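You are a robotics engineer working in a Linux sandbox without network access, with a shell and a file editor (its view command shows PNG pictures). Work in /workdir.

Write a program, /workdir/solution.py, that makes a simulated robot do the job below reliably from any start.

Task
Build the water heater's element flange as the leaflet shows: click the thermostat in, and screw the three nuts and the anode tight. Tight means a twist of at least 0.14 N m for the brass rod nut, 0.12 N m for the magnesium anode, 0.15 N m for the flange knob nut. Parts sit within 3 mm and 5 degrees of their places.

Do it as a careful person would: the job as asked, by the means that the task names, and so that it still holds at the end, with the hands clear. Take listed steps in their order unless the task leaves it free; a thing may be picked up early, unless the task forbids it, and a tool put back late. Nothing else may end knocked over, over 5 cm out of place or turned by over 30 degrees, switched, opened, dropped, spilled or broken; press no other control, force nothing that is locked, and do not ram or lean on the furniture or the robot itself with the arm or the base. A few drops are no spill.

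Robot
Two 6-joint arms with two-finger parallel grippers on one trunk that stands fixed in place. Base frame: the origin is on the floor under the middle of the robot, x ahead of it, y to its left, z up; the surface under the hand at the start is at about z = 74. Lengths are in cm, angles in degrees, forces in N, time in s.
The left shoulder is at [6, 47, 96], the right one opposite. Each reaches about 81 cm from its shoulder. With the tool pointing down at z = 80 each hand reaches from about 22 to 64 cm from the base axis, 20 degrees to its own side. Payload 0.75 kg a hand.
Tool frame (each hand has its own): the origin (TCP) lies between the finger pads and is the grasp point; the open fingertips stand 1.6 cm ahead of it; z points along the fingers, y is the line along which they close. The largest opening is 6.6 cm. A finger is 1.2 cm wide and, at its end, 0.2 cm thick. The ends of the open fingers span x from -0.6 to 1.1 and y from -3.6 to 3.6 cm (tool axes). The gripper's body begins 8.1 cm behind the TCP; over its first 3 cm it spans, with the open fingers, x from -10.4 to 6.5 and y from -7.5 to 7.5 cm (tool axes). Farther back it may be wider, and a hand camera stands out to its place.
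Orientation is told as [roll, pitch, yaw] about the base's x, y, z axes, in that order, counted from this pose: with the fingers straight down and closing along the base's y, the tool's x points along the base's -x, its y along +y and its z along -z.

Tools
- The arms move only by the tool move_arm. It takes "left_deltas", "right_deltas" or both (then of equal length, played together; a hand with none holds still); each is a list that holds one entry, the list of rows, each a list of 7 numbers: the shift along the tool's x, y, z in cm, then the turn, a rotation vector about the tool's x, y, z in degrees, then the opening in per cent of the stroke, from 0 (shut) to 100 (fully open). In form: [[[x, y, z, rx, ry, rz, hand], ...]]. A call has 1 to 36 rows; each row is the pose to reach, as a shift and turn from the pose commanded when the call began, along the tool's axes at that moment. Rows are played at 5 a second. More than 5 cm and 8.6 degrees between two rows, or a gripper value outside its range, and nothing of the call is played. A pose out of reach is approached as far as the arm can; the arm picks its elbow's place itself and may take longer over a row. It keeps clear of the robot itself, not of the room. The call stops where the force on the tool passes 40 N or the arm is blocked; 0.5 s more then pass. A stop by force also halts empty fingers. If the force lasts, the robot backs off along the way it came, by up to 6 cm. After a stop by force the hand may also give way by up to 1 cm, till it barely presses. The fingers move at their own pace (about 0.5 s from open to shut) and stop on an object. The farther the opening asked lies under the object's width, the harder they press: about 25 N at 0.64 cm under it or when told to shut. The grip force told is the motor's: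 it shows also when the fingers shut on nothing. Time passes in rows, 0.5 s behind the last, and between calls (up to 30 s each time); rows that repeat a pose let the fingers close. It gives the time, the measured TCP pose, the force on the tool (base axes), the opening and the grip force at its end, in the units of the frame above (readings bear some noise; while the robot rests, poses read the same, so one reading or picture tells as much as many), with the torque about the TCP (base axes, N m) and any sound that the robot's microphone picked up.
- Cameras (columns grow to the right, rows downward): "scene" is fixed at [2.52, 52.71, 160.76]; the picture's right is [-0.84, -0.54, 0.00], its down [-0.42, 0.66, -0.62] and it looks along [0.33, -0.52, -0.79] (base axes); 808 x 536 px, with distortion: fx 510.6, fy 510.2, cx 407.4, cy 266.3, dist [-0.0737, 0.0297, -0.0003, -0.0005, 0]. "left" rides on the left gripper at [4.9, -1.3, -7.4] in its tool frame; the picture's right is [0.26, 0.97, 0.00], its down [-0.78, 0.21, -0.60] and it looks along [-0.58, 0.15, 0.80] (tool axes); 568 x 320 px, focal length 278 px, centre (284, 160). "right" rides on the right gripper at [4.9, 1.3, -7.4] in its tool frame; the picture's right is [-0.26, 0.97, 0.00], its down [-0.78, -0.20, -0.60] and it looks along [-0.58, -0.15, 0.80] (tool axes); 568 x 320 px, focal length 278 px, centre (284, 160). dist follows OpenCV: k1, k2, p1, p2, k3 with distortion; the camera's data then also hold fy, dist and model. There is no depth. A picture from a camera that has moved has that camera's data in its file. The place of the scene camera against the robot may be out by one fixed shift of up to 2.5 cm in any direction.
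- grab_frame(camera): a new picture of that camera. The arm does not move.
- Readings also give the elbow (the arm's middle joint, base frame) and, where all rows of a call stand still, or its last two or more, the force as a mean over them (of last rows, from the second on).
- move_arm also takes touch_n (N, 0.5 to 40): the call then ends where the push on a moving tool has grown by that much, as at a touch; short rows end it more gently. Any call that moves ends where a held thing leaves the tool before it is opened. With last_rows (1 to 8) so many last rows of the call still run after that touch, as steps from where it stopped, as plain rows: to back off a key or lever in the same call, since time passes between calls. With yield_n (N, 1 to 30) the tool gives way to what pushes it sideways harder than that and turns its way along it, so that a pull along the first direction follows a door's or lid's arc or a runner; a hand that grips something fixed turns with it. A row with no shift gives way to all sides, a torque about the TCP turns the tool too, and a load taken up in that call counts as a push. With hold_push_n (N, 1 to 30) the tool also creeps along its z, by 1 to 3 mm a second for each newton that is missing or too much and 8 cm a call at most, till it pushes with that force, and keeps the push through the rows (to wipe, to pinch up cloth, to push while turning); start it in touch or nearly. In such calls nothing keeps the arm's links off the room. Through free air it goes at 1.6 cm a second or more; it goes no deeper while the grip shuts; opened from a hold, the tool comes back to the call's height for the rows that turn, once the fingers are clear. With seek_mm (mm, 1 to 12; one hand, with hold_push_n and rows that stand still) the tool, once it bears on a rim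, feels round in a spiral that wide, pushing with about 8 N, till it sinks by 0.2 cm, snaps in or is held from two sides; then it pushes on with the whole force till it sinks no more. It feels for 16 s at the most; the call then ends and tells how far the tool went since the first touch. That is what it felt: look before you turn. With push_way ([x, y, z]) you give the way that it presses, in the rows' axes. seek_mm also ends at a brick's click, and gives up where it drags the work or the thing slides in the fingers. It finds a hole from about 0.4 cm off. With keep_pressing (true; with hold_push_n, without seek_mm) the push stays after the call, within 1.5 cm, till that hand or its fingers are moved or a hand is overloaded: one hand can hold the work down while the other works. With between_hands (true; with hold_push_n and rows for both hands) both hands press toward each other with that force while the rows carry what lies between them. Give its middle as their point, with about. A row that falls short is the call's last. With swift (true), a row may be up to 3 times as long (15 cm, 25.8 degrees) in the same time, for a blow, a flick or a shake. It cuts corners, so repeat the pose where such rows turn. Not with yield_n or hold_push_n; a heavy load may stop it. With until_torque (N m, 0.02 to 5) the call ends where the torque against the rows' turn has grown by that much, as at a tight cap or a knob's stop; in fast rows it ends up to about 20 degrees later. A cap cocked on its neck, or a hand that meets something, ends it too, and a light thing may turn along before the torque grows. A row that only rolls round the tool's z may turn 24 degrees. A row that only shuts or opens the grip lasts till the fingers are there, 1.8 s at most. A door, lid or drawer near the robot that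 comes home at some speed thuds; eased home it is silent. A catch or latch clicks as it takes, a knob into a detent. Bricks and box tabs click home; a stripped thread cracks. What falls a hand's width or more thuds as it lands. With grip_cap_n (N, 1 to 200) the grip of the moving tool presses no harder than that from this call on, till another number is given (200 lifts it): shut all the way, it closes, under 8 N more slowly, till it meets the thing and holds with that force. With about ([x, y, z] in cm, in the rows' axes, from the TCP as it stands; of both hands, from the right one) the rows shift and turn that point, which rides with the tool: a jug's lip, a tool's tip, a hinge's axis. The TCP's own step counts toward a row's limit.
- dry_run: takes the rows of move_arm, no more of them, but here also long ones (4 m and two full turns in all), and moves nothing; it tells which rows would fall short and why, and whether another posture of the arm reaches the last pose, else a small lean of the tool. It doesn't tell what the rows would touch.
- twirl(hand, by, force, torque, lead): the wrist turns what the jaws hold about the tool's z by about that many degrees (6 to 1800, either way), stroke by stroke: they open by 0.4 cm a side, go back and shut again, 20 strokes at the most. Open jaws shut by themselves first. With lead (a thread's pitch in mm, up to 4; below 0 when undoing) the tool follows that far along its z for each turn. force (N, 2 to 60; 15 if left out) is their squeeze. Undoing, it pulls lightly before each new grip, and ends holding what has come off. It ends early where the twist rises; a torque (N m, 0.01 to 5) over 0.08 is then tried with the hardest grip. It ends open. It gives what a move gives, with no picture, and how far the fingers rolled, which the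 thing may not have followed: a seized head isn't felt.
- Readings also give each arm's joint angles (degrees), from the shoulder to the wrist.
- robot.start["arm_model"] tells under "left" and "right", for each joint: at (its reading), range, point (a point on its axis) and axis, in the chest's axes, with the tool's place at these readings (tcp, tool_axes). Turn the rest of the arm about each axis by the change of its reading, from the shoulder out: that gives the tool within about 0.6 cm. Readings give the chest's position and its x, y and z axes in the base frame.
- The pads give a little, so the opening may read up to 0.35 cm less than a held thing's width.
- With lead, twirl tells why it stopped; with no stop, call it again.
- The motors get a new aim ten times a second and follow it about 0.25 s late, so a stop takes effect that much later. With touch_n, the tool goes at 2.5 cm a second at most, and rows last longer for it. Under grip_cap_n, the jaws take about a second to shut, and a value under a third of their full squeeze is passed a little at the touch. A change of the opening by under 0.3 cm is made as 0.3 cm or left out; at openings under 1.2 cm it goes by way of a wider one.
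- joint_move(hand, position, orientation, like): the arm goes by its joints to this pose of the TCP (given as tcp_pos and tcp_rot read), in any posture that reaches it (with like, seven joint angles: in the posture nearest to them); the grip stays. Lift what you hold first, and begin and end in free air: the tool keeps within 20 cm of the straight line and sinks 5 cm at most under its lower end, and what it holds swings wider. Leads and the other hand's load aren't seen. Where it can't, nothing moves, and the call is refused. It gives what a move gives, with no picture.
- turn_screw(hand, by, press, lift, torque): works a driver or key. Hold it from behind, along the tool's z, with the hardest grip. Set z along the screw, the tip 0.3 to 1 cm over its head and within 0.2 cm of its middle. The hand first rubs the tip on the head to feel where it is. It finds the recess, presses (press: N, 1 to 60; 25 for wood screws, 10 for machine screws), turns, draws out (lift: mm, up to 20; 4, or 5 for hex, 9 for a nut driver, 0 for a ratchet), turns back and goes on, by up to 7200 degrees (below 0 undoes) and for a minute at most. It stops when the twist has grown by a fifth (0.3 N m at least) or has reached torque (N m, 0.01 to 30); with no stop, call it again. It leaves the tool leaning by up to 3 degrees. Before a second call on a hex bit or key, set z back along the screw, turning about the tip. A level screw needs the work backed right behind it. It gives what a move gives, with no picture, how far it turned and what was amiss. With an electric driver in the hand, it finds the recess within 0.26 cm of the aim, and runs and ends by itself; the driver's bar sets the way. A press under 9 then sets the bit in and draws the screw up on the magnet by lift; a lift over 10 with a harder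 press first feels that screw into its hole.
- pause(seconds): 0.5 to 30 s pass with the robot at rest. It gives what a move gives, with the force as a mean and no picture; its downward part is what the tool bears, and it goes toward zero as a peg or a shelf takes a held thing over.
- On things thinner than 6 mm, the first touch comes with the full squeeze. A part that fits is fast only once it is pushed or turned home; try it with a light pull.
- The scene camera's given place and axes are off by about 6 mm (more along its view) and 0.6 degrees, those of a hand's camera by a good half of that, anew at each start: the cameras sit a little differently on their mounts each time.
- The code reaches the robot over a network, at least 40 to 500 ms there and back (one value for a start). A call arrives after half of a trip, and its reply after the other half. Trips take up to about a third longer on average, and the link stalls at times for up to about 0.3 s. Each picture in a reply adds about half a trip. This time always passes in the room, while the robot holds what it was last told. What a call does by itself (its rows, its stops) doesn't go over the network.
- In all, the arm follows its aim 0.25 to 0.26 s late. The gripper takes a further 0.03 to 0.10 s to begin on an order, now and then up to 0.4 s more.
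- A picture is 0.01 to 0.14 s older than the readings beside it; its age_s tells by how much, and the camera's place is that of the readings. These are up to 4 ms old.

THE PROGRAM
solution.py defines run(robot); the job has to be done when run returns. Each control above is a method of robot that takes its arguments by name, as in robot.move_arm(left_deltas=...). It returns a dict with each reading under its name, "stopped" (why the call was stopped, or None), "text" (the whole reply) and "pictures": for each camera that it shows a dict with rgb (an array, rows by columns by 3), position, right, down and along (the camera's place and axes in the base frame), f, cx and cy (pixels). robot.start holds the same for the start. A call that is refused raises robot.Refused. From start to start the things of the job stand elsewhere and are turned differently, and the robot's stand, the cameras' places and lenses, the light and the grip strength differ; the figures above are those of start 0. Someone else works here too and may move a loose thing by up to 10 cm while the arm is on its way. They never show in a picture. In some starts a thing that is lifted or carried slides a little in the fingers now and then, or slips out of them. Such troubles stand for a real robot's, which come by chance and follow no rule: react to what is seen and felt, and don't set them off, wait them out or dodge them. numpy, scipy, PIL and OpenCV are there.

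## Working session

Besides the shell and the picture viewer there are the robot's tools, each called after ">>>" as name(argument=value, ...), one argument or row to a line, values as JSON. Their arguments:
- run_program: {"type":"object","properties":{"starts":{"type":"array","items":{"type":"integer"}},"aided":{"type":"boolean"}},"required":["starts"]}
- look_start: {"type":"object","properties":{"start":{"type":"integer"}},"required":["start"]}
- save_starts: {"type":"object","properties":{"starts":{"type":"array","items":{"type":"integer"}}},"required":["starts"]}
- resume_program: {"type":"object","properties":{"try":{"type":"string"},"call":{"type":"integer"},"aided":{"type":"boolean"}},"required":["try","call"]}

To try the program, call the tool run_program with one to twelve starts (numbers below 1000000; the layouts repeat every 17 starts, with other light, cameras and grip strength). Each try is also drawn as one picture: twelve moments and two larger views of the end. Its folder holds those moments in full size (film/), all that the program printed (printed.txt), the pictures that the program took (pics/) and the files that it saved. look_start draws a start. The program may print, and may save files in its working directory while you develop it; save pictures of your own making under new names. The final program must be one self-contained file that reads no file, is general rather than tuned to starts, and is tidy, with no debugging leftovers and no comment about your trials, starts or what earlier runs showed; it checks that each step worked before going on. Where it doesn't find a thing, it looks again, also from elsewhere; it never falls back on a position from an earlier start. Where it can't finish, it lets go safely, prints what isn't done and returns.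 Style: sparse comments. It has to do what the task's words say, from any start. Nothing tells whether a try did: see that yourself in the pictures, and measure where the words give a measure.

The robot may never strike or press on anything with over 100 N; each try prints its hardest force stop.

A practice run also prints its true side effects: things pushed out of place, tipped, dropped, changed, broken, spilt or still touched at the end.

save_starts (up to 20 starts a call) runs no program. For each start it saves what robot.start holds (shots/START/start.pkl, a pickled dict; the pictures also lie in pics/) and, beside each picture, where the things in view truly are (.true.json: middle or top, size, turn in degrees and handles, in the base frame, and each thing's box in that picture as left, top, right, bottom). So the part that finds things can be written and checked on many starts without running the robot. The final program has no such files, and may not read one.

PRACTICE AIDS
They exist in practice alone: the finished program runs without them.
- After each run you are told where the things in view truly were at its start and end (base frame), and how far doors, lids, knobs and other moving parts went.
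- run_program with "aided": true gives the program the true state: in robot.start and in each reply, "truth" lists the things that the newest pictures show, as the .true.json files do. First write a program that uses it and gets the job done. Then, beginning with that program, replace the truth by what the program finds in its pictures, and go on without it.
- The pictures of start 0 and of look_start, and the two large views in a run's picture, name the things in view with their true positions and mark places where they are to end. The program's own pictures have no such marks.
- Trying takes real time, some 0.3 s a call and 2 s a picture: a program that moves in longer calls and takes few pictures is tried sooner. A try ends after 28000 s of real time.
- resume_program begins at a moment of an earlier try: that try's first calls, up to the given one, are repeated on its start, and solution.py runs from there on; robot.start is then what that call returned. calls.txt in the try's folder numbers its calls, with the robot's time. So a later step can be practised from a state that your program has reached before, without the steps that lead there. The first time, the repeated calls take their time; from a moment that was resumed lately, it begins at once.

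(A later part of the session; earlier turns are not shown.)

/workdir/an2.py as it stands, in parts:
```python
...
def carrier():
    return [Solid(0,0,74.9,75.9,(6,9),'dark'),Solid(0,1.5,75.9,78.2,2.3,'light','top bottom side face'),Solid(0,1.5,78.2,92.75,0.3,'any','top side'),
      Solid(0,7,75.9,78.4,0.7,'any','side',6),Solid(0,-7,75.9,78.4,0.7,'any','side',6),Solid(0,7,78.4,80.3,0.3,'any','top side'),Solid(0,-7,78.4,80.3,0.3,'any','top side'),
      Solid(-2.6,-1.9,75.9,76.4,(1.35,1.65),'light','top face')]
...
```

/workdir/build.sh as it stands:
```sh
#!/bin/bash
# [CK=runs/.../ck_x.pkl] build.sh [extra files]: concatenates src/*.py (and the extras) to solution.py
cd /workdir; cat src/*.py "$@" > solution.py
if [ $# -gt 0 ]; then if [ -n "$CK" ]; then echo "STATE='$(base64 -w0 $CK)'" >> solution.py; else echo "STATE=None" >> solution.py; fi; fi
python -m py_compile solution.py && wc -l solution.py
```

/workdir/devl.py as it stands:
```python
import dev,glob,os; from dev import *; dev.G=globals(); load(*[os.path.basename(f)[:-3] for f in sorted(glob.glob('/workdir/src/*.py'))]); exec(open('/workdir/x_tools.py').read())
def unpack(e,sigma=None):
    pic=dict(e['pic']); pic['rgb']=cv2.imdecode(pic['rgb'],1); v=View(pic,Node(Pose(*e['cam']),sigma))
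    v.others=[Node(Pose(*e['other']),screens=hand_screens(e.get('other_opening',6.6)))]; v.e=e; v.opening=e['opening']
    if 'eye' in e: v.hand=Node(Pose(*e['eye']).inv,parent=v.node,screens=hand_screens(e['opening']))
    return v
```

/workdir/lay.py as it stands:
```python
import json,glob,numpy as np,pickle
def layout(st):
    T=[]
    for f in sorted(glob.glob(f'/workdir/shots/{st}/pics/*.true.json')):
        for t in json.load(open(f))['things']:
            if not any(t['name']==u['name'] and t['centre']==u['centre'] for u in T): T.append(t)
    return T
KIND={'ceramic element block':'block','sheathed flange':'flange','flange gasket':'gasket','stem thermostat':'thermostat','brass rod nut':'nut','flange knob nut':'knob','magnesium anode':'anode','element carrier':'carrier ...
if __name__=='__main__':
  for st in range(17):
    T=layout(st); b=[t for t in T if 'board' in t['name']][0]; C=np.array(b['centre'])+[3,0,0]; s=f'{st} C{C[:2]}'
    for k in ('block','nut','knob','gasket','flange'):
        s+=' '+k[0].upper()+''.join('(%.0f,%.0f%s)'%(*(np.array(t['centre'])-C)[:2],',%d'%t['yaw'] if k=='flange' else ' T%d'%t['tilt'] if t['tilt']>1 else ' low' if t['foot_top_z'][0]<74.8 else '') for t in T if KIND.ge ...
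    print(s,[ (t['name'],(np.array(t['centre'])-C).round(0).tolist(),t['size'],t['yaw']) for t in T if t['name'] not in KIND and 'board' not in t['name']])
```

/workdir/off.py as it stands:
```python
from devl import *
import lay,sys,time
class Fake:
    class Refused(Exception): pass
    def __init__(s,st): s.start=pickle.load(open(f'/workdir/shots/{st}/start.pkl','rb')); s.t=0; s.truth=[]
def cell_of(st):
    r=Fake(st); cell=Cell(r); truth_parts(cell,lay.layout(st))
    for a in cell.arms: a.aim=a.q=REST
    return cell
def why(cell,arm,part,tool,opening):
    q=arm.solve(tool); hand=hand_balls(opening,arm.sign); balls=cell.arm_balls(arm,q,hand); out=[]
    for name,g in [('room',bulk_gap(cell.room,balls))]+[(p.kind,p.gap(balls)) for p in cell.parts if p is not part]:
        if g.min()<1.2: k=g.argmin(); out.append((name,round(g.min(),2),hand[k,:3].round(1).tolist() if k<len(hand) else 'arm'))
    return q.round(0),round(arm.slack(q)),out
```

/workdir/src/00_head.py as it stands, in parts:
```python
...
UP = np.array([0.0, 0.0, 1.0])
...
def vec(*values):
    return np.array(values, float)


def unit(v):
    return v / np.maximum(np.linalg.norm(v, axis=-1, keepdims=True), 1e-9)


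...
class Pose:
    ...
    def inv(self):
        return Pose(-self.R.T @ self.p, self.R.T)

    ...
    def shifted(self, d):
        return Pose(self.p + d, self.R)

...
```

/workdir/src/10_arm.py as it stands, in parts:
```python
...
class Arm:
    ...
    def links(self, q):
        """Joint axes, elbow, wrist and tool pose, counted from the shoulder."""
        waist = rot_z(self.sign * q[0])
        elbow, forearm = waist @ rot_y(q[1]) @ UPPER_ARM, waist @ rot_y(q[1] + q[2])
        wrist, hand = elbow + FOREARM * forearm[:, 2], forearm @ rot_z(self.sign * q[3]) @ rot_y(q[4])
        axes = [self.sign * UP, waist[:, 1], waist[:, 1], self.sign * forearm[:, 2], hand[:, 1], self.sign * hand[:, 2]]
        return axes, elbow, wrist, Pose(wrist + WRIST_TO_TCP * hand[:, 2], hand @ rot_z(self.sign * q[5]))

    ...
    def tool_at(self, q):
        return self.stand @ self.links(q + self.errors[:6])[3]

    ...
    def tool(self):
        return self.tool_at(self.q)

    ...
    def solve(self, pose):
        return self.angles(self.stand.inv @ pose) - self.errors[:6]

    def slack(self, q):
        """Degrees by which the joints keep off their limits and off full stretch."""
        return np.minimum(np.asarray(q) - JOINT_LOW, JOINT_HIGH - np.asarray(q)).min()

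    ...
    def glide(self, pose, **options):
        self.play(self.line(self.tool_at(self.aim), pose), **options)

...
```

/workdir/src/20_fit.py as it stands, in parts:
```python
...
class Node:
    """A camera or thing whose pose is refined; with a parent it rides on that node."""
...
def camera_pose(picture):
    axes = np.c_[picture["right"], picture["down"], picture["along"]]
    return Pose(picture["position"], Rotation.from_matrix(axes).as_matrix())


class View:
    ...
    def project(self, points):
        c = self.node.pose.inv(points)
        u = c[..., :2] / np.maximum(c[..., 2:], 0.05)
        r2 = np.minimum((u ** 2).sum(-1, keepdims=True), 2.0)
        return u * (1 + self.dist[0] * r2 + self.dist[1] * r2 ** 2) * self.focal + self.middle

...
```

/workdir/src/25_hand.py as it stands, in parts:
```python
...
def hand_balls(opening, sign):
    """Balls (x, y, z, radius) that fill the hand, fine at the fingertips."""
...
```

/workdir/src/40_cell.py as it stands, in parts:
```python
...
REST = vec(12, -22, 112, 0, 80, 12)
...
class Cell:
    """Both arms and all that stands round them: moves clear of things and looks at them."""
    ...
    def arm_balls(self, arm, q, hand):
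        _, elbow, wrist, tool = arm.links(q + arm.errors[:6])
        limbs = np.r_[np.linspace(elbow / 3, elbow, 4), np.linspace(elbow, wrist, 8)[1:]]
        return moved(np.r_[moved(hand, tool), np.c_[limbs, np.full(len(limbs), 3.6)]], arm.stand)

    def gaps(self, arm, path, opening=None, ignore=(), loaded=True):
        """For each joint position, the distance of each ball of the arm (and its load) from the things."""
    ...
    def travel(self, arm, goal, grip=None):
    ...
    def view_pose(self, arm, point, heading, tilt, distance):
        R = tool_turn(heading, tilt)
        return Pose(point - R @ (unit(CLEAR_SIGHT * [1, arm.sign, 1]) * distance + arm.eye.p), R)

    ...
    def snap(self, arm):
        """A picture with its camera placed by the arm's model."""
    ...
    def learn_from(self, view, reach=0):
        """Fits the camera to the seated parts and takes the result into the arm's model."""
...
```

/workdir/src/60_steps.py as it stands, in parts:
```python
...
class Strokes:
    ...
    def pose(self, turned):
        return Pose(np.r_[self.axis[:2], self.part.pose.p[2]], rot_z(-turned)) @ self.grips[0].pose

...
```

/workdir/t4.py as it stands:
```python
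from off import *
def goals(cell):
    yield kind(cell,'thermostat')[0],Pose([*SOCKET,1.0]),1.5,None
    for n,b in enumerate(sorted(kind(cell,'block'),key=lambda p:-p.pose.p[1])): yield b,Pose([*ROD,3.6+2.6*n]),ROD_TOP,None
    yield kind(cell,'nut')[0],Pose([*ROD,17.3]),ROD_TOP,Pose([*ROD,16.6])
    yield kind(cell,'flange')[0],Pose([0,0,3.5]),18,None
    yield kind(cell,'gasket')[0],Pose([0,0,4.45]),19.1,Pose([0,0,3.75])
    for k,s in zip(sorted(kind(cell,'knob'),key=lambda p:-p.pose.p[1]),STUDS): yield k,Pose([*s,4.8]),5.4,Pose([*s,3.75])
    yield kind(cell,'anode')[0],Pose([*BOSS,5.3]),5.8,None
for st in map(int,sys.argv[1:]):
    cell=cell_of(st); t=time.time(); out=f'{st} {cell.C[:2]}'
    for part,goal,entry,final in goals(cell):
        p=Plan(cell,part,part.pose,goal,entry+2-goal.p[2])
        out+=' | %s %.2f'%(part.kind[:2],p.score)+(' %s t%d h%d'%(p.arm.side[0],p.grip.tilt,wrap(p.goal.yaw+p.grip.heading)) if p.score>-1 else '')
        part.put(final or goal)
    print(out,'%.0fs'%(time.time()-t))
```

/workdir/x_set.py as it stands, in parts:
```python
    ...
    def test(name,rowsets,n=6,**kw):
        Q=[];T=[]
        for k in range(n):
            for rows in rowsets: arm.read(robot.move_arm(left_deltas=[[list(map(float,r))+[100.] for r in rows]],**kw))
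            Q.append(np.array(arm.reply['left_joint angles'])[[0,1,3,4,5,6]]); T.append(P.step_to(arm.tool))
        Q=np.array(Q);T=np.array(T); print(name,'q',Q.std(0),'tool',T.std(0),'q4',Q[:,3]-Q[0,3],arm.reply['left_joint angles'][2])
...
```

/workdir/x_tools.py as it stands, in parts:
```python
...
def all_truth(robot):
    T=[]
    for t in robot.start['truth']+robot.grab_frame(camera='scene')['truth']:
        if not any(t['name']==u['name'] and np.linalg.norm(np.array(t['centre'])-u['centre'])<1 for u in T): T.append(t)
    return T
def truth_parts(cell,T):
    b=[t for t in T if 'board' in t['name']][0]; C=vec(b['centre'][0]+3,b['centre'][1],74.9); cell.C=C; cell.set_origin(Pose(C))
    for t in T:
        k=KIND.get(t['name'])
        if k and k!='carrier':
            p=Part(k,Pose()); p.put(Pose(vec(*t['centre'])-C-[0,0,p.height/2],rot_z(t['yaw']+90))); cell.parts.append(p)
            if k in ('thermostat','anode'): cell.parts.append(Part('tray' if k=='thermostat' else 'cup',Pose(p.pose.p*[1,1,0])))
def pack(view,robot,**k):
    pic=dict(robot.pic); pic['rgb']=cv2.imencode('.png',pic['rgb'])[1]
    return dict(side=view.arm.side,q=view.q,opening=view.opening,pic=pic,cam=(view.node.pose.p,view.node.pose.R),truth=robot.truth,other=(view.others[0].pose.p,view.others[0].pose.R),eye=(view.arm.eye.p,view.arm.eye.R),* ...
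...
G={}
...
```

```bash
cd /workdir
cat > t6.py <<'E'
from off import *
cell=cell_of(0); v=View(cell.robot.start['pictures']['scene'],Node(Pose(cell.C).inv@camera_pose(cell.robot.start['pictures']['scene'])))
g=np.array([(x,y,1) for x in np.arange(-24,26,2.) for y in np.arange(-47,48,2.)]); eye=v.node.pose.p
for arm in cell.arms:
  res=[]
  for q in itertools.product((-30,-15,0,15,80,90),(-70,-55,-40,-25),(110,125,140),(0,),(40,60,80),(0,)):
    q=vec(*q); B=cell.arm_balls(arm,q,hand_balls(6.6,arm.sign)[::3]); d=unit(g-eye); t=(B[:,:3]-eye)@d.T
    off=np.sqrt(np.maximum(((B[:,:3]-eye)**2).sum(1)[:,None]-t**2,0)); hid=(off<B[:,3:]+1.5).any(0).mean()
    res.append((round(hid,3),q.tolist(),(arm.tool_at(q).p+cell.C).round(0).tolist(),round(cell.gaps(arm,[q]).min(),1),round((arm.links(q)[1]+arm.shoulder)[0])))
  for r in [r for r in sorted(res) if r[3]>5 and r[2][2]>96][:14]: print(r)
u=v.project(g); print(((u>0)&(u<v.size)).all(1).mean())
E
python t6.py
```

```text
(np.float64(0.049), [90.0, -25.0, 125.0, 0.0, 80.0, 0.0], [6.0, 25.0, 101.0], np.float64(9.0), 6)
(np.float64(0.05), [-30.0, -40.0, 140.0, 0.0, 80.0, 0.0], [19.0, 54.0, 98.0], np.float64(6.5), -7)
(np.float64(0.05), [90.0, -25.0, 125.0, 0.0, 60.0, 0.0], [6.0, 18.0, 102.0], np.float64(9.0), 6)
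(np.float64(0.052), [-30.0, -70.0, 140.0, 0.0, 80.0, 0.0], [16.0, 53.0, 105.0], np.float64(9.0), -17)
(np.float64(0.052), [-30.0, -55.0, 140.0, 0.0, 80.0, 0.0], [18.0, 54.0, 101.0], np.float64(8.2), -12)
(np.float64(0.055), [90.0, -25.0, 125.0, 0.0, 40.0, 0.0], [6.0, 12.0, 105.0], np.float64(9.0), 6)
(np.float64(0.061), [-30.0, -55.0, 140.0, 0.0, 60.0, 0.0], [23.0, 57.0, 104.0], np.float64(6.6), -12)
(np.float64(0.064), [-30.0, -70.0, 140.0, 0.0, 60.0, 0.0], [21.0, 56.0, 109.0], np.float64(8.7), -17)
(np.float64(0.076), [-15.0, -70.0, 140.0, 0.0, 80.0, 0.0], [18.0, 50.0, 105.0], np.float64(9.0), -19)
(np.float64(0.078), [-30.0, -70.0, 140.0, 0.0, 40.0, 0.0], [24.0, 57.0, 115.0], np.float64(7.2), -17)
(np.float64(0.085), [-15.0, -55.0, 140.0, 0.0, 80.0, 0.0], [19.0, 51.0, 101.0], np.float64(9.0), -14)
(np.float64(0.088), [-15.0, -40.0, 140.0, 0.0, 80.0, 0.0], [20.0, 51.0, 98.0], np.float64(9.0), -8)
(np.float64(0.092), [-30.0, -70.0, 125.0, 0.0, 80.0, 0.0], [17.0, 53.0, 115.0], np.float64(9.0), -17)
(np.float64(0.093), [-15.0, -40.0, 140.0, 0.0, 60.0, 0.0], [27.0, 53.0, 99.0], np.float64(8.8), -8)
(np.float64(0.0), [-30.0, -70.0, 110.0, 0.0, 40.0, 0.0], [17.0, -53.0, 138.0], np.float64(6.2), -17)
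(np.float64(0.0), [-30.0, -70.0, 110.0, 0.0, 60.0, 0.0], [17.0, -53.0, 131.0], np.float64(6.2), -17)
(np.float64(0.0), [-30.0, -70.0, 110.0, 0.0, 80.0, 0.0], [15.0, -52.0, 125.0], np.float64(7.4), -17)
(np.float64(0.0), [-30.0, -70.0, 125.0, 0.0, 80.0, 0.0], [17.0, -53.0, 115.0], np.float64(6.0), -17)
(np.float64(0.0), [-30.0, -70.0, 140.0, 0.0, 80.0, 0.0], [16.0, -53.0, 105.0], np.float64(5.3), -17)
(np.float64(0.0), [-15.0, -70.0, 110.0, 0.0, 40.0, 0.0], [18.0, -50.0, 138.0], np.float64(7.8), -19)
(np.float64(0.0), [-15.0, -70.0, 110.0, 0.0, 60.0, 0.0], [18.0, -50.0, 131.0], np.float64(7.8), -19)
(np.float64(0.0), [-15.0, -70.0, 110.0, 0.0, 80.0, 0.0], [16.0, -50.0, 125.0], np.float64(8.1), -19)
(np.float64(0.0), [-15.0, -70.0, 125.0, 0.0, 40.0, 0.0], [24.0, -52.0, 127.0], np.float64(6.5), -19)
(np.float64(0.0), [-15.0, -70.0, 125.0, 0.0, 60.0, 0.0], [22.0, -51.0, 121.0], np.float64(6.6), -19)
(np.float64(0.0), [-15.0, -70.0, 125.0, 0.0, 80.0, 0.0], [18.0, -50.0, 115.0], np.float64(7.1), -19)
(np.float64(0.0), [-15.0, -70.0, 140.0, 0.0, 40.0, 0.0], [26.0, -52.0, 115.0], np.float64(5.6), -19)
(np.float64(0.0), [-15.0, -70.0, 140.0, 0.0, 60.0, 0.0], [23.0, -51.0, 109.0], np.float64(6.0), -19)
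(np.float64(0.0), [-15.0, -70.0, 140.0, 0.0, 80.0, 0.0], [18.0, -50.0, 105.0], np.float64(6.7), -19)
0.9958333333333333
```

```bash
cd /workdir; sed -i 's/^REST = .*/REST = vec(-10, -40, 135, 0, 80, 0)/' src/40_cell.py
cat > x_survey.py <<'E'
def main(robot):
    t0=time.time(); cell=Cell(robot); G.update(robot=robot,cell=cell); T=all_truth(robot); truth_parts(cell,T); log=[]; scenes=[]
    def scene():
        r=robot.grab_frame(camera='scene'); pic=dict(r['pictures']['scene']); pic['rgb']=cv2.imencode('.png',pic['rgb'])[1]
        scenes.append(dict(pic=pic,q=[a.q for a in cell.arms],truth=r['truth']))
    for arm in cell.arms: arm.glide(arm.tool.shifted(UP*max(0.1,30-arm.tool.p[2])))
    for arm in cell.arms: cell.travel(arm,REST)
    scene(); T=T+[t for t in robot.truth if not any(t['name']==u['name'] and np.linalg.norm(np.array(t['centre'])-u['centre'])<1 for u in T)]
    cell.parts=cell.parts[:1]; truth_parts(cell,T)
    for arm in cell.arms:
        s=arm.sign
        for pt,h,tl,d in [(vec(0,0,3),45,5,36),(vec(0,0,5),5,20,30),(vec(0,0,8),45,45,22),(vec(0,0,6),90,15,30),(vec(-8,0,0),135,-5,34),(vec(-15,-22*s,0),100,-15,40),(vec(0,-26*s,0),20,-12,40)]:
            q=arm.solve(cell.view_pose(arm,pt,s*h,tl,d))
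            if arm.slack(q)<0 or cell.gaps(arm,[q]).min()<2: print('skip',arm.side,pt,q); continue
            cell.travel(arm,q); v=cell.snap(arm); ok=cell.learn_from(v,40 if arm.doubt[6,6]>0.5 else 10); log.append(pack(v,robot,ok=ok)); print(int(ok),end='')
        cell.travel(arm,REST)
    pickle.dump(dict(views=log,scenes=scenes,C=cell.C,T=T,errors=[a.errors for a in cell.arms],mount=[(a.mount.p,a.mount.R) for a in cell.arms]),open('survey.pkl','wb'))
    print(' sim',robot.t,'real',t0%10000,time.time()%10000)
E
./build.sh x_tools.py x_survey.py
```

```text
1282 solution.py
```

>>> run_program(
  starts=[18,19,20,23,25,26,28,31,33],
  aided=true,
)

```text
start 18: the program ran to its end; ended at 45 s after 30 calls; force stops 0; side effects: none; picture: runs/024_start18/film.png
truly, at the start (base frame, cm): ceramic element block middle [58.8, 32.4, 76.2], turned 56.0 degrees; ceramic element block middle [26.9, 4.3, 76.0], turned -36.0 degrees; ceramic element block middle [46.4, 40.6, 76.2], turned -153.0 degrees; ceramic element block middle [56.7, 21.3, 76.2], turned 71.0 degrees; ceramic element block middle [47.6, 30.1, 76.2], turned 47.0 degrees; sheathed flange middle [50.5, -19.0, 82.7], turned -90.0 degrees; flange gasket middle [30.6, -22.9, 75.5], turned 142.0 degrees; stem thermostat middle [39.5, 36.5, 81.1], turned -90.0 degrees; brass rod nut middle [61.0, 3.4, 75.6], turned -76.0 degrees; flange knob nut middle [28.5, 16.1, 76.1], turned 110.0 degrees; flange knob nut middle [32.3, -39.8, 76.1], turned 64.0 degrees; magnesium anode middle [55.5, -33.5, 84.2], turned -90.0 degrees; heater flange work board middle [45.5, 2.5, 76.7], turned -90.0 degrees; element carrier middle [48.5, 2.5, 83.8], turned -90.0 degrees
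truly, at the end (base frame, cm): ceramic element block middle [58.8, 32.4, 76.2], turned 56.0 degrees; ceramic element block middle [26.9, 4.3, 76.0], turned -36.0 degrees; ceramic element block middle [46.4, 40.6, 76.2], turned -153.0 degrees; ceramic element block middle [56.7, 21.3, 76.2], turned 71.0 degrees; ceramic element block middle [47.6, 30.1, 76.2], turned 47.0 degrees; sheathed flange middle [50.5, -19.0, 82.7], turned -90.0 degrees; flange gasket middle [30.6, -22.9, 75.5], turned 142.0 degrees; stem thermostat middle [39.5, 36.5, 81.1], turned -90.0 degrees; brass rod nut middle [61.0, 3.4, 75.6], turned -76.0 degrees; flange knob nut middle [28.5, 16.1, 76.1], turned 110.0 degrees; flange knob nut middle [32.3, -39.8, 76.1], turned 64.0 degrees; magnesium anode middle [55.5, -33.5, 84.2], turned -90.0 degrees
11skip left [0. 0. 8.] [  51.34   26.51  120.77 -170.79   13.77  166.88]
111011skip right [0. 0. 8.] [  53.78   28.77  113.72 -136.41   10.11  143.04]
skip right [0. 0. 6.] [ 31.22  27.23  82.22  16.47  62.87 -66.57]
skip right [-8.  0.  0.] [ 39.27  49.96  34.41  -2.89  94.74 -98.24]
11 sim 44.9 real 8190.720871925354 8258.386147260666

start 19: the program ran to its end; ended at 64 s after 36 calls; force stops 0; side effects: none; picture: runs/024_start19/film.png
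truly, at the start (base frame, cm): ceramic element block middle [36.1, 42.3, 76.2], turned 99.0 degrees; ceramic element block middle [30.8, -0.3, 76.2], turned 159.0 degrees; ceramic element block middle [38.1, 19.4, 76.2], turned -114.0 degrees; ceramic element block middle [34.1, 28.4, 76.2], turned -105.0 degrees; ceramic element block middle [28.1, 37.0, 76.2], turned 58.0 degrees; sheathed flange middle [46.0, -18.1, 82.7], turned 103.0 degrees; flange gasket middle [38.4, -42.8, 75.5], turned -11.0 degrees; stem thermostat middle [34.5, 36.5, 81.1], turned -90.0 degrees; brass rod nut middle [55.0, 35.7, 75.6], turned 38.0 degrees; flange knob nut middle [23.8, 9.5, 76.1], turned -147.0 degrees; flange knob nut middle [23.5, -28.7, 76.1], turned -145.0 degrees; magnesium anode middle [50.5, -33.5, 84.2], turned -90.0 degrees; element carrier middle [43.5, 2.5, 83.8], turned -90.0 degrees; heater flange work board middle [40.5, 2.5, 76.7], turned -90.0 degrees; element flange leaflet middle [74.0, 11.0, 87.3], turned -99.0 degrees
truly, at the end (base frame, cm): ceramic element block middle [36.1, 42.3, 76.2], turned 99.0 degrees; ceramic element block middle [30.8, -0.3, 76.2], turned 159.0 degrees; ceramic element block middle [38.1, 19.4, 76.2], turned -114.0 degrees; ceramic element block middle [34.1, 28.4, 76.2], turned -105.0 degrees; ceramic element block middle [28.1, 37.0, 76.2], turned 58.0 degrees; sheathed flange middle [46.0, -18.1, 82.7], turned 103.0 degrees; flange gasket middle [38.4, -42.8, 75.5], turned -11.0 degrees; stem thermostat middle [34.5, 36.5, 81.1], turned -90.0 degrees; brass rod nut middle [55.0, 35.7, 75.6], turned 38.0 degrees; flange knob nut middle [23.8, 9.5, 76.1], turned -147.0 degrees; flange knob nut middle [23.5, -28.7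, 76.1], turned -145.0 degrees; magnesium anode middle [50.5, -33.5, 84.2], turned -90.0 degrees
1111110111skip right [0. 0. 6.] [ 35.41  20.13  94.31  14.6   57.64 -62.36]
110 sim 63.5 real 8185.596065759659 8277.153732538223

start 20: the program ran to its end; ended at 43 s after 28 calls; force stops 0; side effects: none; picture: runs/024_start20/film.png
truly, at the start (base frame, cm): ceramic element block middle [36.2, 16.1, 76.2], turned 178.0 degrees; ceramic element block middle [42.2, 27.4, 76.2], turned 12.0 degrees; ceramic element block middle [63.7, 30.9, 76.2], turned -74.0 degrees; ceramic element block middle [37.0, 36.4, 76.2], turned -39.0 degrees; ceramic element block middle [31.1, 23.9, 75.8], turned -9.0 degrees; sheathed flange middle [55.5, -19.0, 82.7], turned -90.0 degrees; flange gasket middle [54.8, -43.7, 75.3], turned 134.0 degrees; stem thermostat middle [44.5, 36.5, 81.1], turned -90.0 degrees; brass rod nut middle [40.2, 6.9, 75.6], turned -176.0 degrees; flange knob nut middle [65.2, -32.4, 76.1], turned -68.0 degrees; flange knob nut middle [44.4, 0.4, 76.1], turned -177.0 degrees; magnesium anode middle [60.5, -33.5, 84.2], turned -90.0 degrees; heater flange work board middle [50.5, 2.5, 76.7], turned -90.0 degrees; element carrier middle [53.5, 2.5, 83.8], turned -90.0 degrees
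truly, at the end (base frame, cm): ceramic element block middle [36.2, 16.1, 76.2], turned 178.0 degrees; ceramic element block middle [42.2, 27.4, 76.2], turned 12.0 degrees; ceramic element block middle [63.7, 30.9, 76.2], turned -74.0 degrees; ceramic element block middle [37.0, 36.4, 76.2], turned -39.0 degrees; ceramic element block middle [31.1, 23.9, 75.8], turned -9.0 degrees; sheathed flange middle [55.5, -19.0, 82.7], turned -90.0 degrees; flange gasket middle [54.8, -43.7, 75.3], turned 134.0 degrees; stem thermostat middle [44.5, 36.5, 81.1], turned -90.0 degrees; brass rod nut middle [40.2, 6.9, 75.6], turned -176.0 degrees; flange knob nut middle [65.2, -32.4, 76.1], turned -68.0 degrees; flange knob nut middle [44.4, 0.4, 76.1], turned -177.0 degrees; magnesium anode middle [60.5, -33.5, 84.2], turned -90.0 degrees
11skip left [0. 0. 8.] [  44.06   29.48  113.34  173.83    7.55 -171.9 ]
1skip left [-8.  0.  0.] [  32.89   54.06   28.34   -4.3    95.97 -100.62]
1011skip right [0. 0. 8.] [  51.03   33.34  105.21 -142.72    3.11  146.56]
skip right [0. 0. 6.] [ 31.    36.29  67.63  10.08  67.51 -60.28]
skip right [-8.  0.  0.] [ 38.73  62.96  11.31  -8.96 103.38 -94.61]
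10 sim 42.7 real 8223.145936727524 8285.776874780655

start 23: the program ran to its end; ended at 58 s after 34 calls; force stops 0; side effects: none; picture: runs/024_start23/film.png
truly, at the start (base frame, cm): ceramic element block middle [24.4, 22.1, 76.2], turned 90.0 degrees; ceramic element block middle [25.9, 40.1, 76.2], turned 65.0 degrees; ceramic element block middle [32.6, 7.9, 76.2], turned -170.0 degrees; ceramic element block middle [48.8, 34.4, 76.2], turned 88.0 degrees; ceramic element block middle [39.9, 37.9, 76.2], turned 73.0 degrees; sheathed flange middle [45.5, -19.0, 82.7], turned -90.0 degrees; flange gasket middle [39.6, -37.0, 75.5], turned 143.0 degrees; stem thermostat middle [34.5, 36.5, 81.1], turned -90.0 degrees; brass rod nut middle [39.1, 31.6, 75.6], turned 173.0 degrees; flange knob nut middle [19.3, -2.8, 75.2], turned -92.0 degrees; flange knob nut middle [29.4, -4.7, 76.1], turned 131.0 degrees; magnesium anode middle [50.5, -33.5, 84.2], turned -90.0 degrees; element carrier middle [43.5, 2.5, 83.8], turned -90.0 degrees; heater flange work board middle [40.5, 2.5, 76.7], turned -90.0 degrees; element flange leaflet middle [70.9, -2.0, 87.3], turned -92.0 degrees
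truly, at the end (base frame, cm): ceramic element block middle [24.4, 22.1, 76.2], turned 90.0 degrees; ceramic element block middle [25.9, 40.1, 76.2], turned 65.0 degrees; ceramic element block middle [32.6, 7.9, 76.2], turned -170.0 degrees; ceramic element block middle [48.8, 34.4, 76.2], turned 88.0 degrees; ceramic element block middle [39.9, 37.9, 76.2], turned 73.0 degrees; sheathed flange middle [45.5, -19.0, 82.7], turned -90.0 degrees; flange gasket middle [39.6, -37.0, 75.5], turned 143.0 degrees; stem thermostat middle [34.5, 36.5, 81.1], turned -90.0 degrees; brass rod nut middle [39.1, 31.6, 75.6], turned 173.0 degrees; flange knob nut middle [19.3, -2.8, 75.2], turned -92.0 degrees; flange knob nut middle [29.4, -4.7, 76.1], turned 131.0 degrees; magnesium anode middle [50.5, -33.5, 84.2], turned -90.0 degrees
1111110111skip right [0. 0. 6.] [ 36.35  21.44  94.35  14.68  55.39 -59.88]
skip right [-8.  0.  0.] [ 43.95  38.2   58.74  -4.99  82.23 -89.17]
10 sim 57.9 real 8190.179629802704 8274.068813800812

start 25: the program ran to its end; ended at 45 s after 28 calls; force stops 0; side effects: none; picture: runs/024_start25/film.png
truly, at the start (base frame, cm): ceramic element block middle [43.8, 37.4, 76.2], turned 131.0 degrees; ceramic element block middle [32.3, -9.9, 76.2], turned 155.0 degrees; ceramic element block middle [29.3, 33.6, 76.2], turned 128.0 degrees; ceramic element block middle [38.2, 11.0, 76.2], turned -81.0 degrees; ceramic element block middle [51.2, 31.6, 76.2], turned 21.0 degrees; sheathed flange middle [50.5, -24.0, 82.7], turned -90.0 degrees; flange gasket middle [33.0, -37.8, 75.5], turned 43.0 degrees; stem thermostat middle [39.5, 31.5, 81.1], turned -90.0 degrees; brass rod nut middle [36.6, 4.3, 75.6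], turned -93.0 degrees; flange knob nut middle [46.9, 14.4, 76.1], turned -114.0 degrees; flange knob nut middle [67.0, -27.0, 75.2], turned -97.0 degrees; magnesium anode middle [55.5, -38.5, 84.2], turned -90.0 degrees; heater flange work board middle [45.5, -2.5, 76.7], turned -90.0 degrees; element carrier middle [48.5, -2.5, 83.8], turned -90.0 degrees
truly, at the end (base frame, cm): ceramic element block middle [43.8, 37.4, 76.2], turned 131.0 degrees; ceramic element block middle [32.3, -9.9, 76.2], turned 155.0 degrees; ceramic element block middle [29.3, 33.6, 76.2], turned 128.0 degrees; ceramic element block middle [38.2, 11.0, 76.2], turned -81.0 degrees; ceramic element block middle [51.2, 31.6, 76.2], turned 21.0 degrees; sheathed flange middle [50.5, -24.0, 82.7], turned -90.0 degrees; flange gasket middle [33.0, -37.8, 75.5], turned 43.0 degrees; stem thermostat middle [39.5, 31.5, 81.1], turned -90.0 degrees; brass rod nut middle [36.6, 4.3, 75.6], turned -93.0 degrees; flange knob nut middle [46.9, 14.4, 76.1], turned -114.0 degrees; flange knob nut middle [67.0, -27.0, 75.2], turned -97.0 degrees; magnesium anode middle [55.5, -38.5, 84.2], turned -90.0 degrees
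11skip left [0. 0. 8.] [  52.4    29.79  111.75 -138.7     9.52  139.79]
1skip left [-8.  0.  0.] [  39.56   58.63   18.62   -3.97  103.95 -102.18]
1011skip right [0. 0. 8.] [  49.87   25.51  122.61 -167.59   12.73  170.99]
skip right [0. 0. 6.] [ 26.94  23.57  89.78  15.11  59.49 -70.25]
skip right [-8.  0.  0.] [ 36.3   40.21  53.76  -5.3   83.96 -98.5 ]
10 sim 45.1 real 8270.032430887222 8328.781522035599

start 26: the program ran to its end; ended at 65 s after 38 calls; force stops 0; side effects: none; picture: runs/024_start26/film.png
truly, at the start (base frame, cm): ceramic element block middle [45.1, 31.7, 76.2], turned 76.0 degrees; ceramic element block middle [37.8, 41.9, 76.2], turned 166.0 degrees; ceramic element block middle [56.7, 8.2, 76.2], turned -73.0 degrees; ceramic element block middle [30.4, -0.4, 76.2], turned 159.0 degrees; sheathed flange middle [43.6, -21.3, 82.7], turned 80.0 degrees; flange gasket middle [26.7, -33.0, 75.5], turned -175.0 degrees; stem thermostat middle [34.5, 36.5, 81.1], turned -90.0 degrees; brass rod nut middle [51.8, 36.8, 75.6], turned 13.0 degrees; flange knob nut middle [55.1, -0.5, 76.1], turned -28.0 degrees; flange knob nut middle [27.1, 13.3, 76.1], turned 113.0 degrees; magnesium anode middle [50.5, -33.5, 84.2], turned -90.0 degrees; element carrier middle [43.5, 2.5, 83.8], turned -90.0 degrees; heater flange work board middle [40.5, 2.5, 76.7], turned -90.0 degrees; element flange leaflet middle [73.0, 0.8, 87.3], turned -92.0 degrees
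truly, at the end (base frame, cm): ceramic element block middle [45.1, 31.7, 76.2], turned 76.0 degrees; ceramic element block middle [37.8, 41.9, 76.2], turned 166.0 degrees; ceramic element block middle [56.7, 8.2, 76.2], turned -73.0 degrees; ceramic element block middle [33.4, 22.1, 76.2], turned 37.0 degrees; ceramic element block middle [30.4, -0.4, 76.2], turned 159.0 degrees; sheathed flange middle [41.2, -16.7, 82.7], turned 79.0 degrees; flange gasket middle [26.7, -33.0, 75.5], turned -175.0 degrees; stem thermostat middle [34.5, 36.5, 81.1], turned -90.0 degrees; brass rod nut middle [51.8, 36.8, 75.6], turned 13.0 degrees; flange knob nut middle [55.1, -0.5, 76.1], turned -28.0 degrees; flange knob nut middle [27.1, 13.3, 76.1], turned 113.0 degrees; magnesium anode middle [50.5, -33.5, 84.2], turned -90.0 degrees
11111101111110 sim 64.9 real 8191.291417121887 8299.99931550026

start 28: the program ran to its end; ended at 42 s after 28 calls; force stops 0; side effects: none; picture: runs/024_start28/film.png
truly, at the start (base frame, cm): ceramic element block middle [55.8, 19.8, 76.2], turned 42.0 degrees; ceramic element block middle [65.8, 11.7, 76.2], turned 10.0 degrees; ceramic element block middle [37.2, 38.7, 76.2], turned -18.0 degrees; ceramic element block middle [56.7, 39.1, 76.2], turned -47.0 degrees; ceramic element block middle [37.5, 8.8, 76.2], turned 25.0 degrees; sheathed flange middle [58.4, -19.5, 82.7], turned -78.0 degrees; flange gasket middle [37.8, -27.8, 75.5], turned 79.0 degrees; stem thermostat middle [44.5, 36.5, 81.1], turned -90.0 degrees; brass rod nut middle [31.0, 24.5, 75.2], turned 97.0 degrees; flange knob nut middle [33.8, -7.9, 76.1], turned -167.0 degrees; flange knob nut middle [55.8, -42.2, 76.1], turned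 -123.0 degrees; magnesium anode middle [60.5, -33.5, 84.2], turned -90.0 degrees; heater flange work board middle [50.5, 2.5, 76.7], turned -90.0 degrees; element carrier middle [53.5, 2.5, 83.8], turned -90.0 degrees
truly, at the end (base frame, cm): ceramic element block middle [55.8, 19.8, 76.2], turned 42.0 degrees; ceramic element block middle [65.8, 11.7, 76.2], turned 10.0 degrees; ceramic element block middle [37.2, 38.7, 76.2], turned -18.0 degrees; ceramic element block middle [56.7, 39.1, 76.2], turned -47.0 degrees; ceramic element block middle [37.5, 8.8, 76.2], turned 25.0 degrees; sheathed flange middle [58.4, -19.5, 82.7], turned -78.0 degrees; flange gasket middle [37.8, -27.8, 75.5], turned 79.0 degrees; stem thermostat middle [44.5, 36.5, 81.1], turned -90.0 degrees; brass rod nut middle [31.0, 24.5, 75.2], turned 97.0 degrees; flange knob nut middle [33.8, -7.9, 76.1], turned -167.0 degrees; flange knob nut middle [55.8, -42.2, 76.1], turned -123.0 degrees; magnesium anode middle [60.5, -33.5, 84.2], turned -90.0 degrees
11skip left [0. 0. 8.] [  44.15   29.58  113.09  171.2     8.99 -168.6 ]
1skip left [-8.  0.  0.] [ 32.71  62.53  10.98  -5.61 106.65 -99.86]
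1111skip right [0. 0. 8.] [  47.56   33.16  104.03 -136.42    4.33  141.86]
skip right [0. 0. 6.] [ 28.42  36.94  65.85  17.15  70.96 -64.99]
skip right [-8.  0.  0.] [ 36.14  62.79  11.28  -1.92 105.74 -99.54]
10 sim 42.3 real 8231.42451262474 8294.113729715347

start 31: the program ran to its end; ended at 52 s after 30 calls; force stops 0; side effects: none; picture: runs/024_start31/film.png
truly, at the start (base frame, cm): ceramic element block middle [38.5, 27.8, 76.2], turned -87.0 degrees; ceramic element block middle [45.9, 25.4, 76.2], turned 58.0 degrees; ceramic element block middle [26.4, 26.3, 75.9], turned 132.0 degrees; ceramic element block middle [36.8, 6.0, 76.2], turned 78.0 degrees; ceramic element block middle [48.5, 36.5, 76.2], turned 22.0 degrees; sheathed flange middle [42.5, -18.9, 82.7], turned -3.0 degrees; flange gasket middle [37.5, -38.4, 75.5], turned 6.0 degrees; stem thermostat middle [39.5, 36.5, 81.1], turned -90.0 degrees; brass rod nut middle [29.8, 5.2, 75.6], turned 157.0 degrees; flange knob nut middle [36.9, -0.8, 76.1], turned -96.0 degrees; flange knob nut middle [24.9, -26.0, 75.2], turned 104.0 degrees; magnesium anode middle [55.5, -33.5, 84.2], turned -90.0 degrees; element carrier middle [48.5, 2.5, 83.8], turned -90.0 degrees; heater flange work board middle [45.5, 2.5, 76.7], turned -90.0 degrees
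truly, at the end (base frame, cm): ceramic element block middle [38.5, 27.8, 76.2], turned -87.0 degrees; ceramic element block middle [45.9, 25.4, 76.2], turned 58.0 degrees; ceramic element block middle [26.4, 26.3, 75.9], turned 132.0 degrees; ceramic element block middle [36.8, 6.0, 76.2], turned 78.0 degrees; ceramic element block middle [48.5, 36.5, 76.2], turned 22.0 degrees; sheathed flange middle [42.5, -18.9, 82.7], turned -3.0 degrees; flange gasket middle [37.5, -38.4, 75.5], turned 6.0 degrees; stem thermostat middle [39.5, 36.5, 81.1], turned -90.0 degrees; brass rod nut middle [29.8, 5.2, 75.6], turned 157.0 degrees; flange knob nut middle [36.9, -0.8, 76.1], turned -96.0 degrees; flange knob nut middle [24.9, -26.0, 75.2], turned 104.0 degrees; magnesium anode middle [55.5, -33.5, 84.2], turned -90.0 degrees
11skip left [0. 0. 8.] [  49.73   24.31  123.13 -166.55   11.75  171.76]
111011skip right [0. 0. 8.] [  52.17   29.23  112.36 -138.16    9.62  148.17]
skip right [0. 0. 6.] [ 30.91  29.46  79.08  16.72  65.25 -62.19]
skip right [-8.  0.  0.] [ 39.24  54.69  26.15  -2.55  99.69 -94.07]
10 sim 51.7 real 8227.577225208282 8298.228174448013

start 33: the program ran to its end; ended at 58 s after 32 calls; force stops 0; side effects: none; picture: runs/024_start33/film.png
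truly, at the start (base frame, cm): ceramic element block middle [63.2, 26.8, 76.2], turned 30.0 degrees; ceramic element block middle [29.5, 2.5, 76.2], turned 136.0 degrees; ceramic element block middle [60.7, 5.9, 76.2], turned -98.0 degrees; ceramic element block middle [25.8, 10.0, 75.8], turned -154.0 degrees; ceramic element block middle [55.2, 32.2, 76.2], turned 23.0 degrees; sheathed flange middle [52.9, -26.0, 82.7], turned -13.0 degrees; flange gasket middle [36.7, -47.9, 75.4], turned -14.0 degrees; stem thermostat middle [39.5, 31.5, 81.1], turned -90.0 degrees; brass rod nut middle [40.8, 14.4, 75.6], turned 102.0 degrees; flange knob nut middle [30.6, -33.7, 76.1], turned 34.0 degrees; flange knob nut middle [34.8, -16.7, 76.1], turned -55.0 degrees; magnesium anode middle [55.5, -38.5, 84.2], turned -90.0 degrees; element carrier middle [48.5, -2.5, 83.8], turned -90.0 degrees; heater flange work board middle [45.5, -2.5, 76.7], turned -90.0 degrees
truly, at the end (base frame, cm): ceramic element block middle [63.2, 26.8, 76.2], turned 30.0 degrees; ceramic element block middle [29.5, 2.5, 76.2], turned 136.0 degrees; ceramic element block middle [60.7, 5.9, 76.2], turned -98.0 degrees; ceramic element block middle [25.8, 10.0, 75.8], turned -154.0 degrees; ceramic element block middle [55.2, 32.2, 76.2], turned 23.0 degrees; sheathed flange middle [52.9, -26.0, 82.7], turned -13.0 degrees; flange gasket middle [36.7, -47.9, 75.4], turned -14.0 degrees; stem thermostat middle [39.5, 31.5, 81.1], turned -90.0 degrees; brass rod nut middle [40.8, 14.4, 75.6], turned 102.0 degrees; flange knob nut middle [30.6, -33.7, 76.1], turned 34.0 degrees; flange knob nut middle [34.8, -16.7, 76.1], turned -55.0 degrees; magnesium anode middle [55.5, -38.5, 84.2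], turned -90.0 degrees
11skip left [0. 0. 8.] [  55.87   29.95  113.37 -140.76   10.43  148.11]
111111skip right [0. 0. 8.] [  50.24   25.4   121.25 -167.88   12.24  168.12]
skip right [0. 0. 6.] [ 28.01  24.39  87.78  13.37  61.45 -70.79]
110 sim 57.7 real 8230.696025133133 8308.960170269012
```

```bash
cd /workdir; ls -d runs/0[2-9]*
```

```text
runs/020_start0
runs/021_start0
runs/022_start0
runs/023_start0
runs/024_start18
runs/024_start19
runs/024_start20
runs/024_start23
runs/024_start25
runs/024_start26
runs/024_start28
runs/024_start31
runs/024_start33
```

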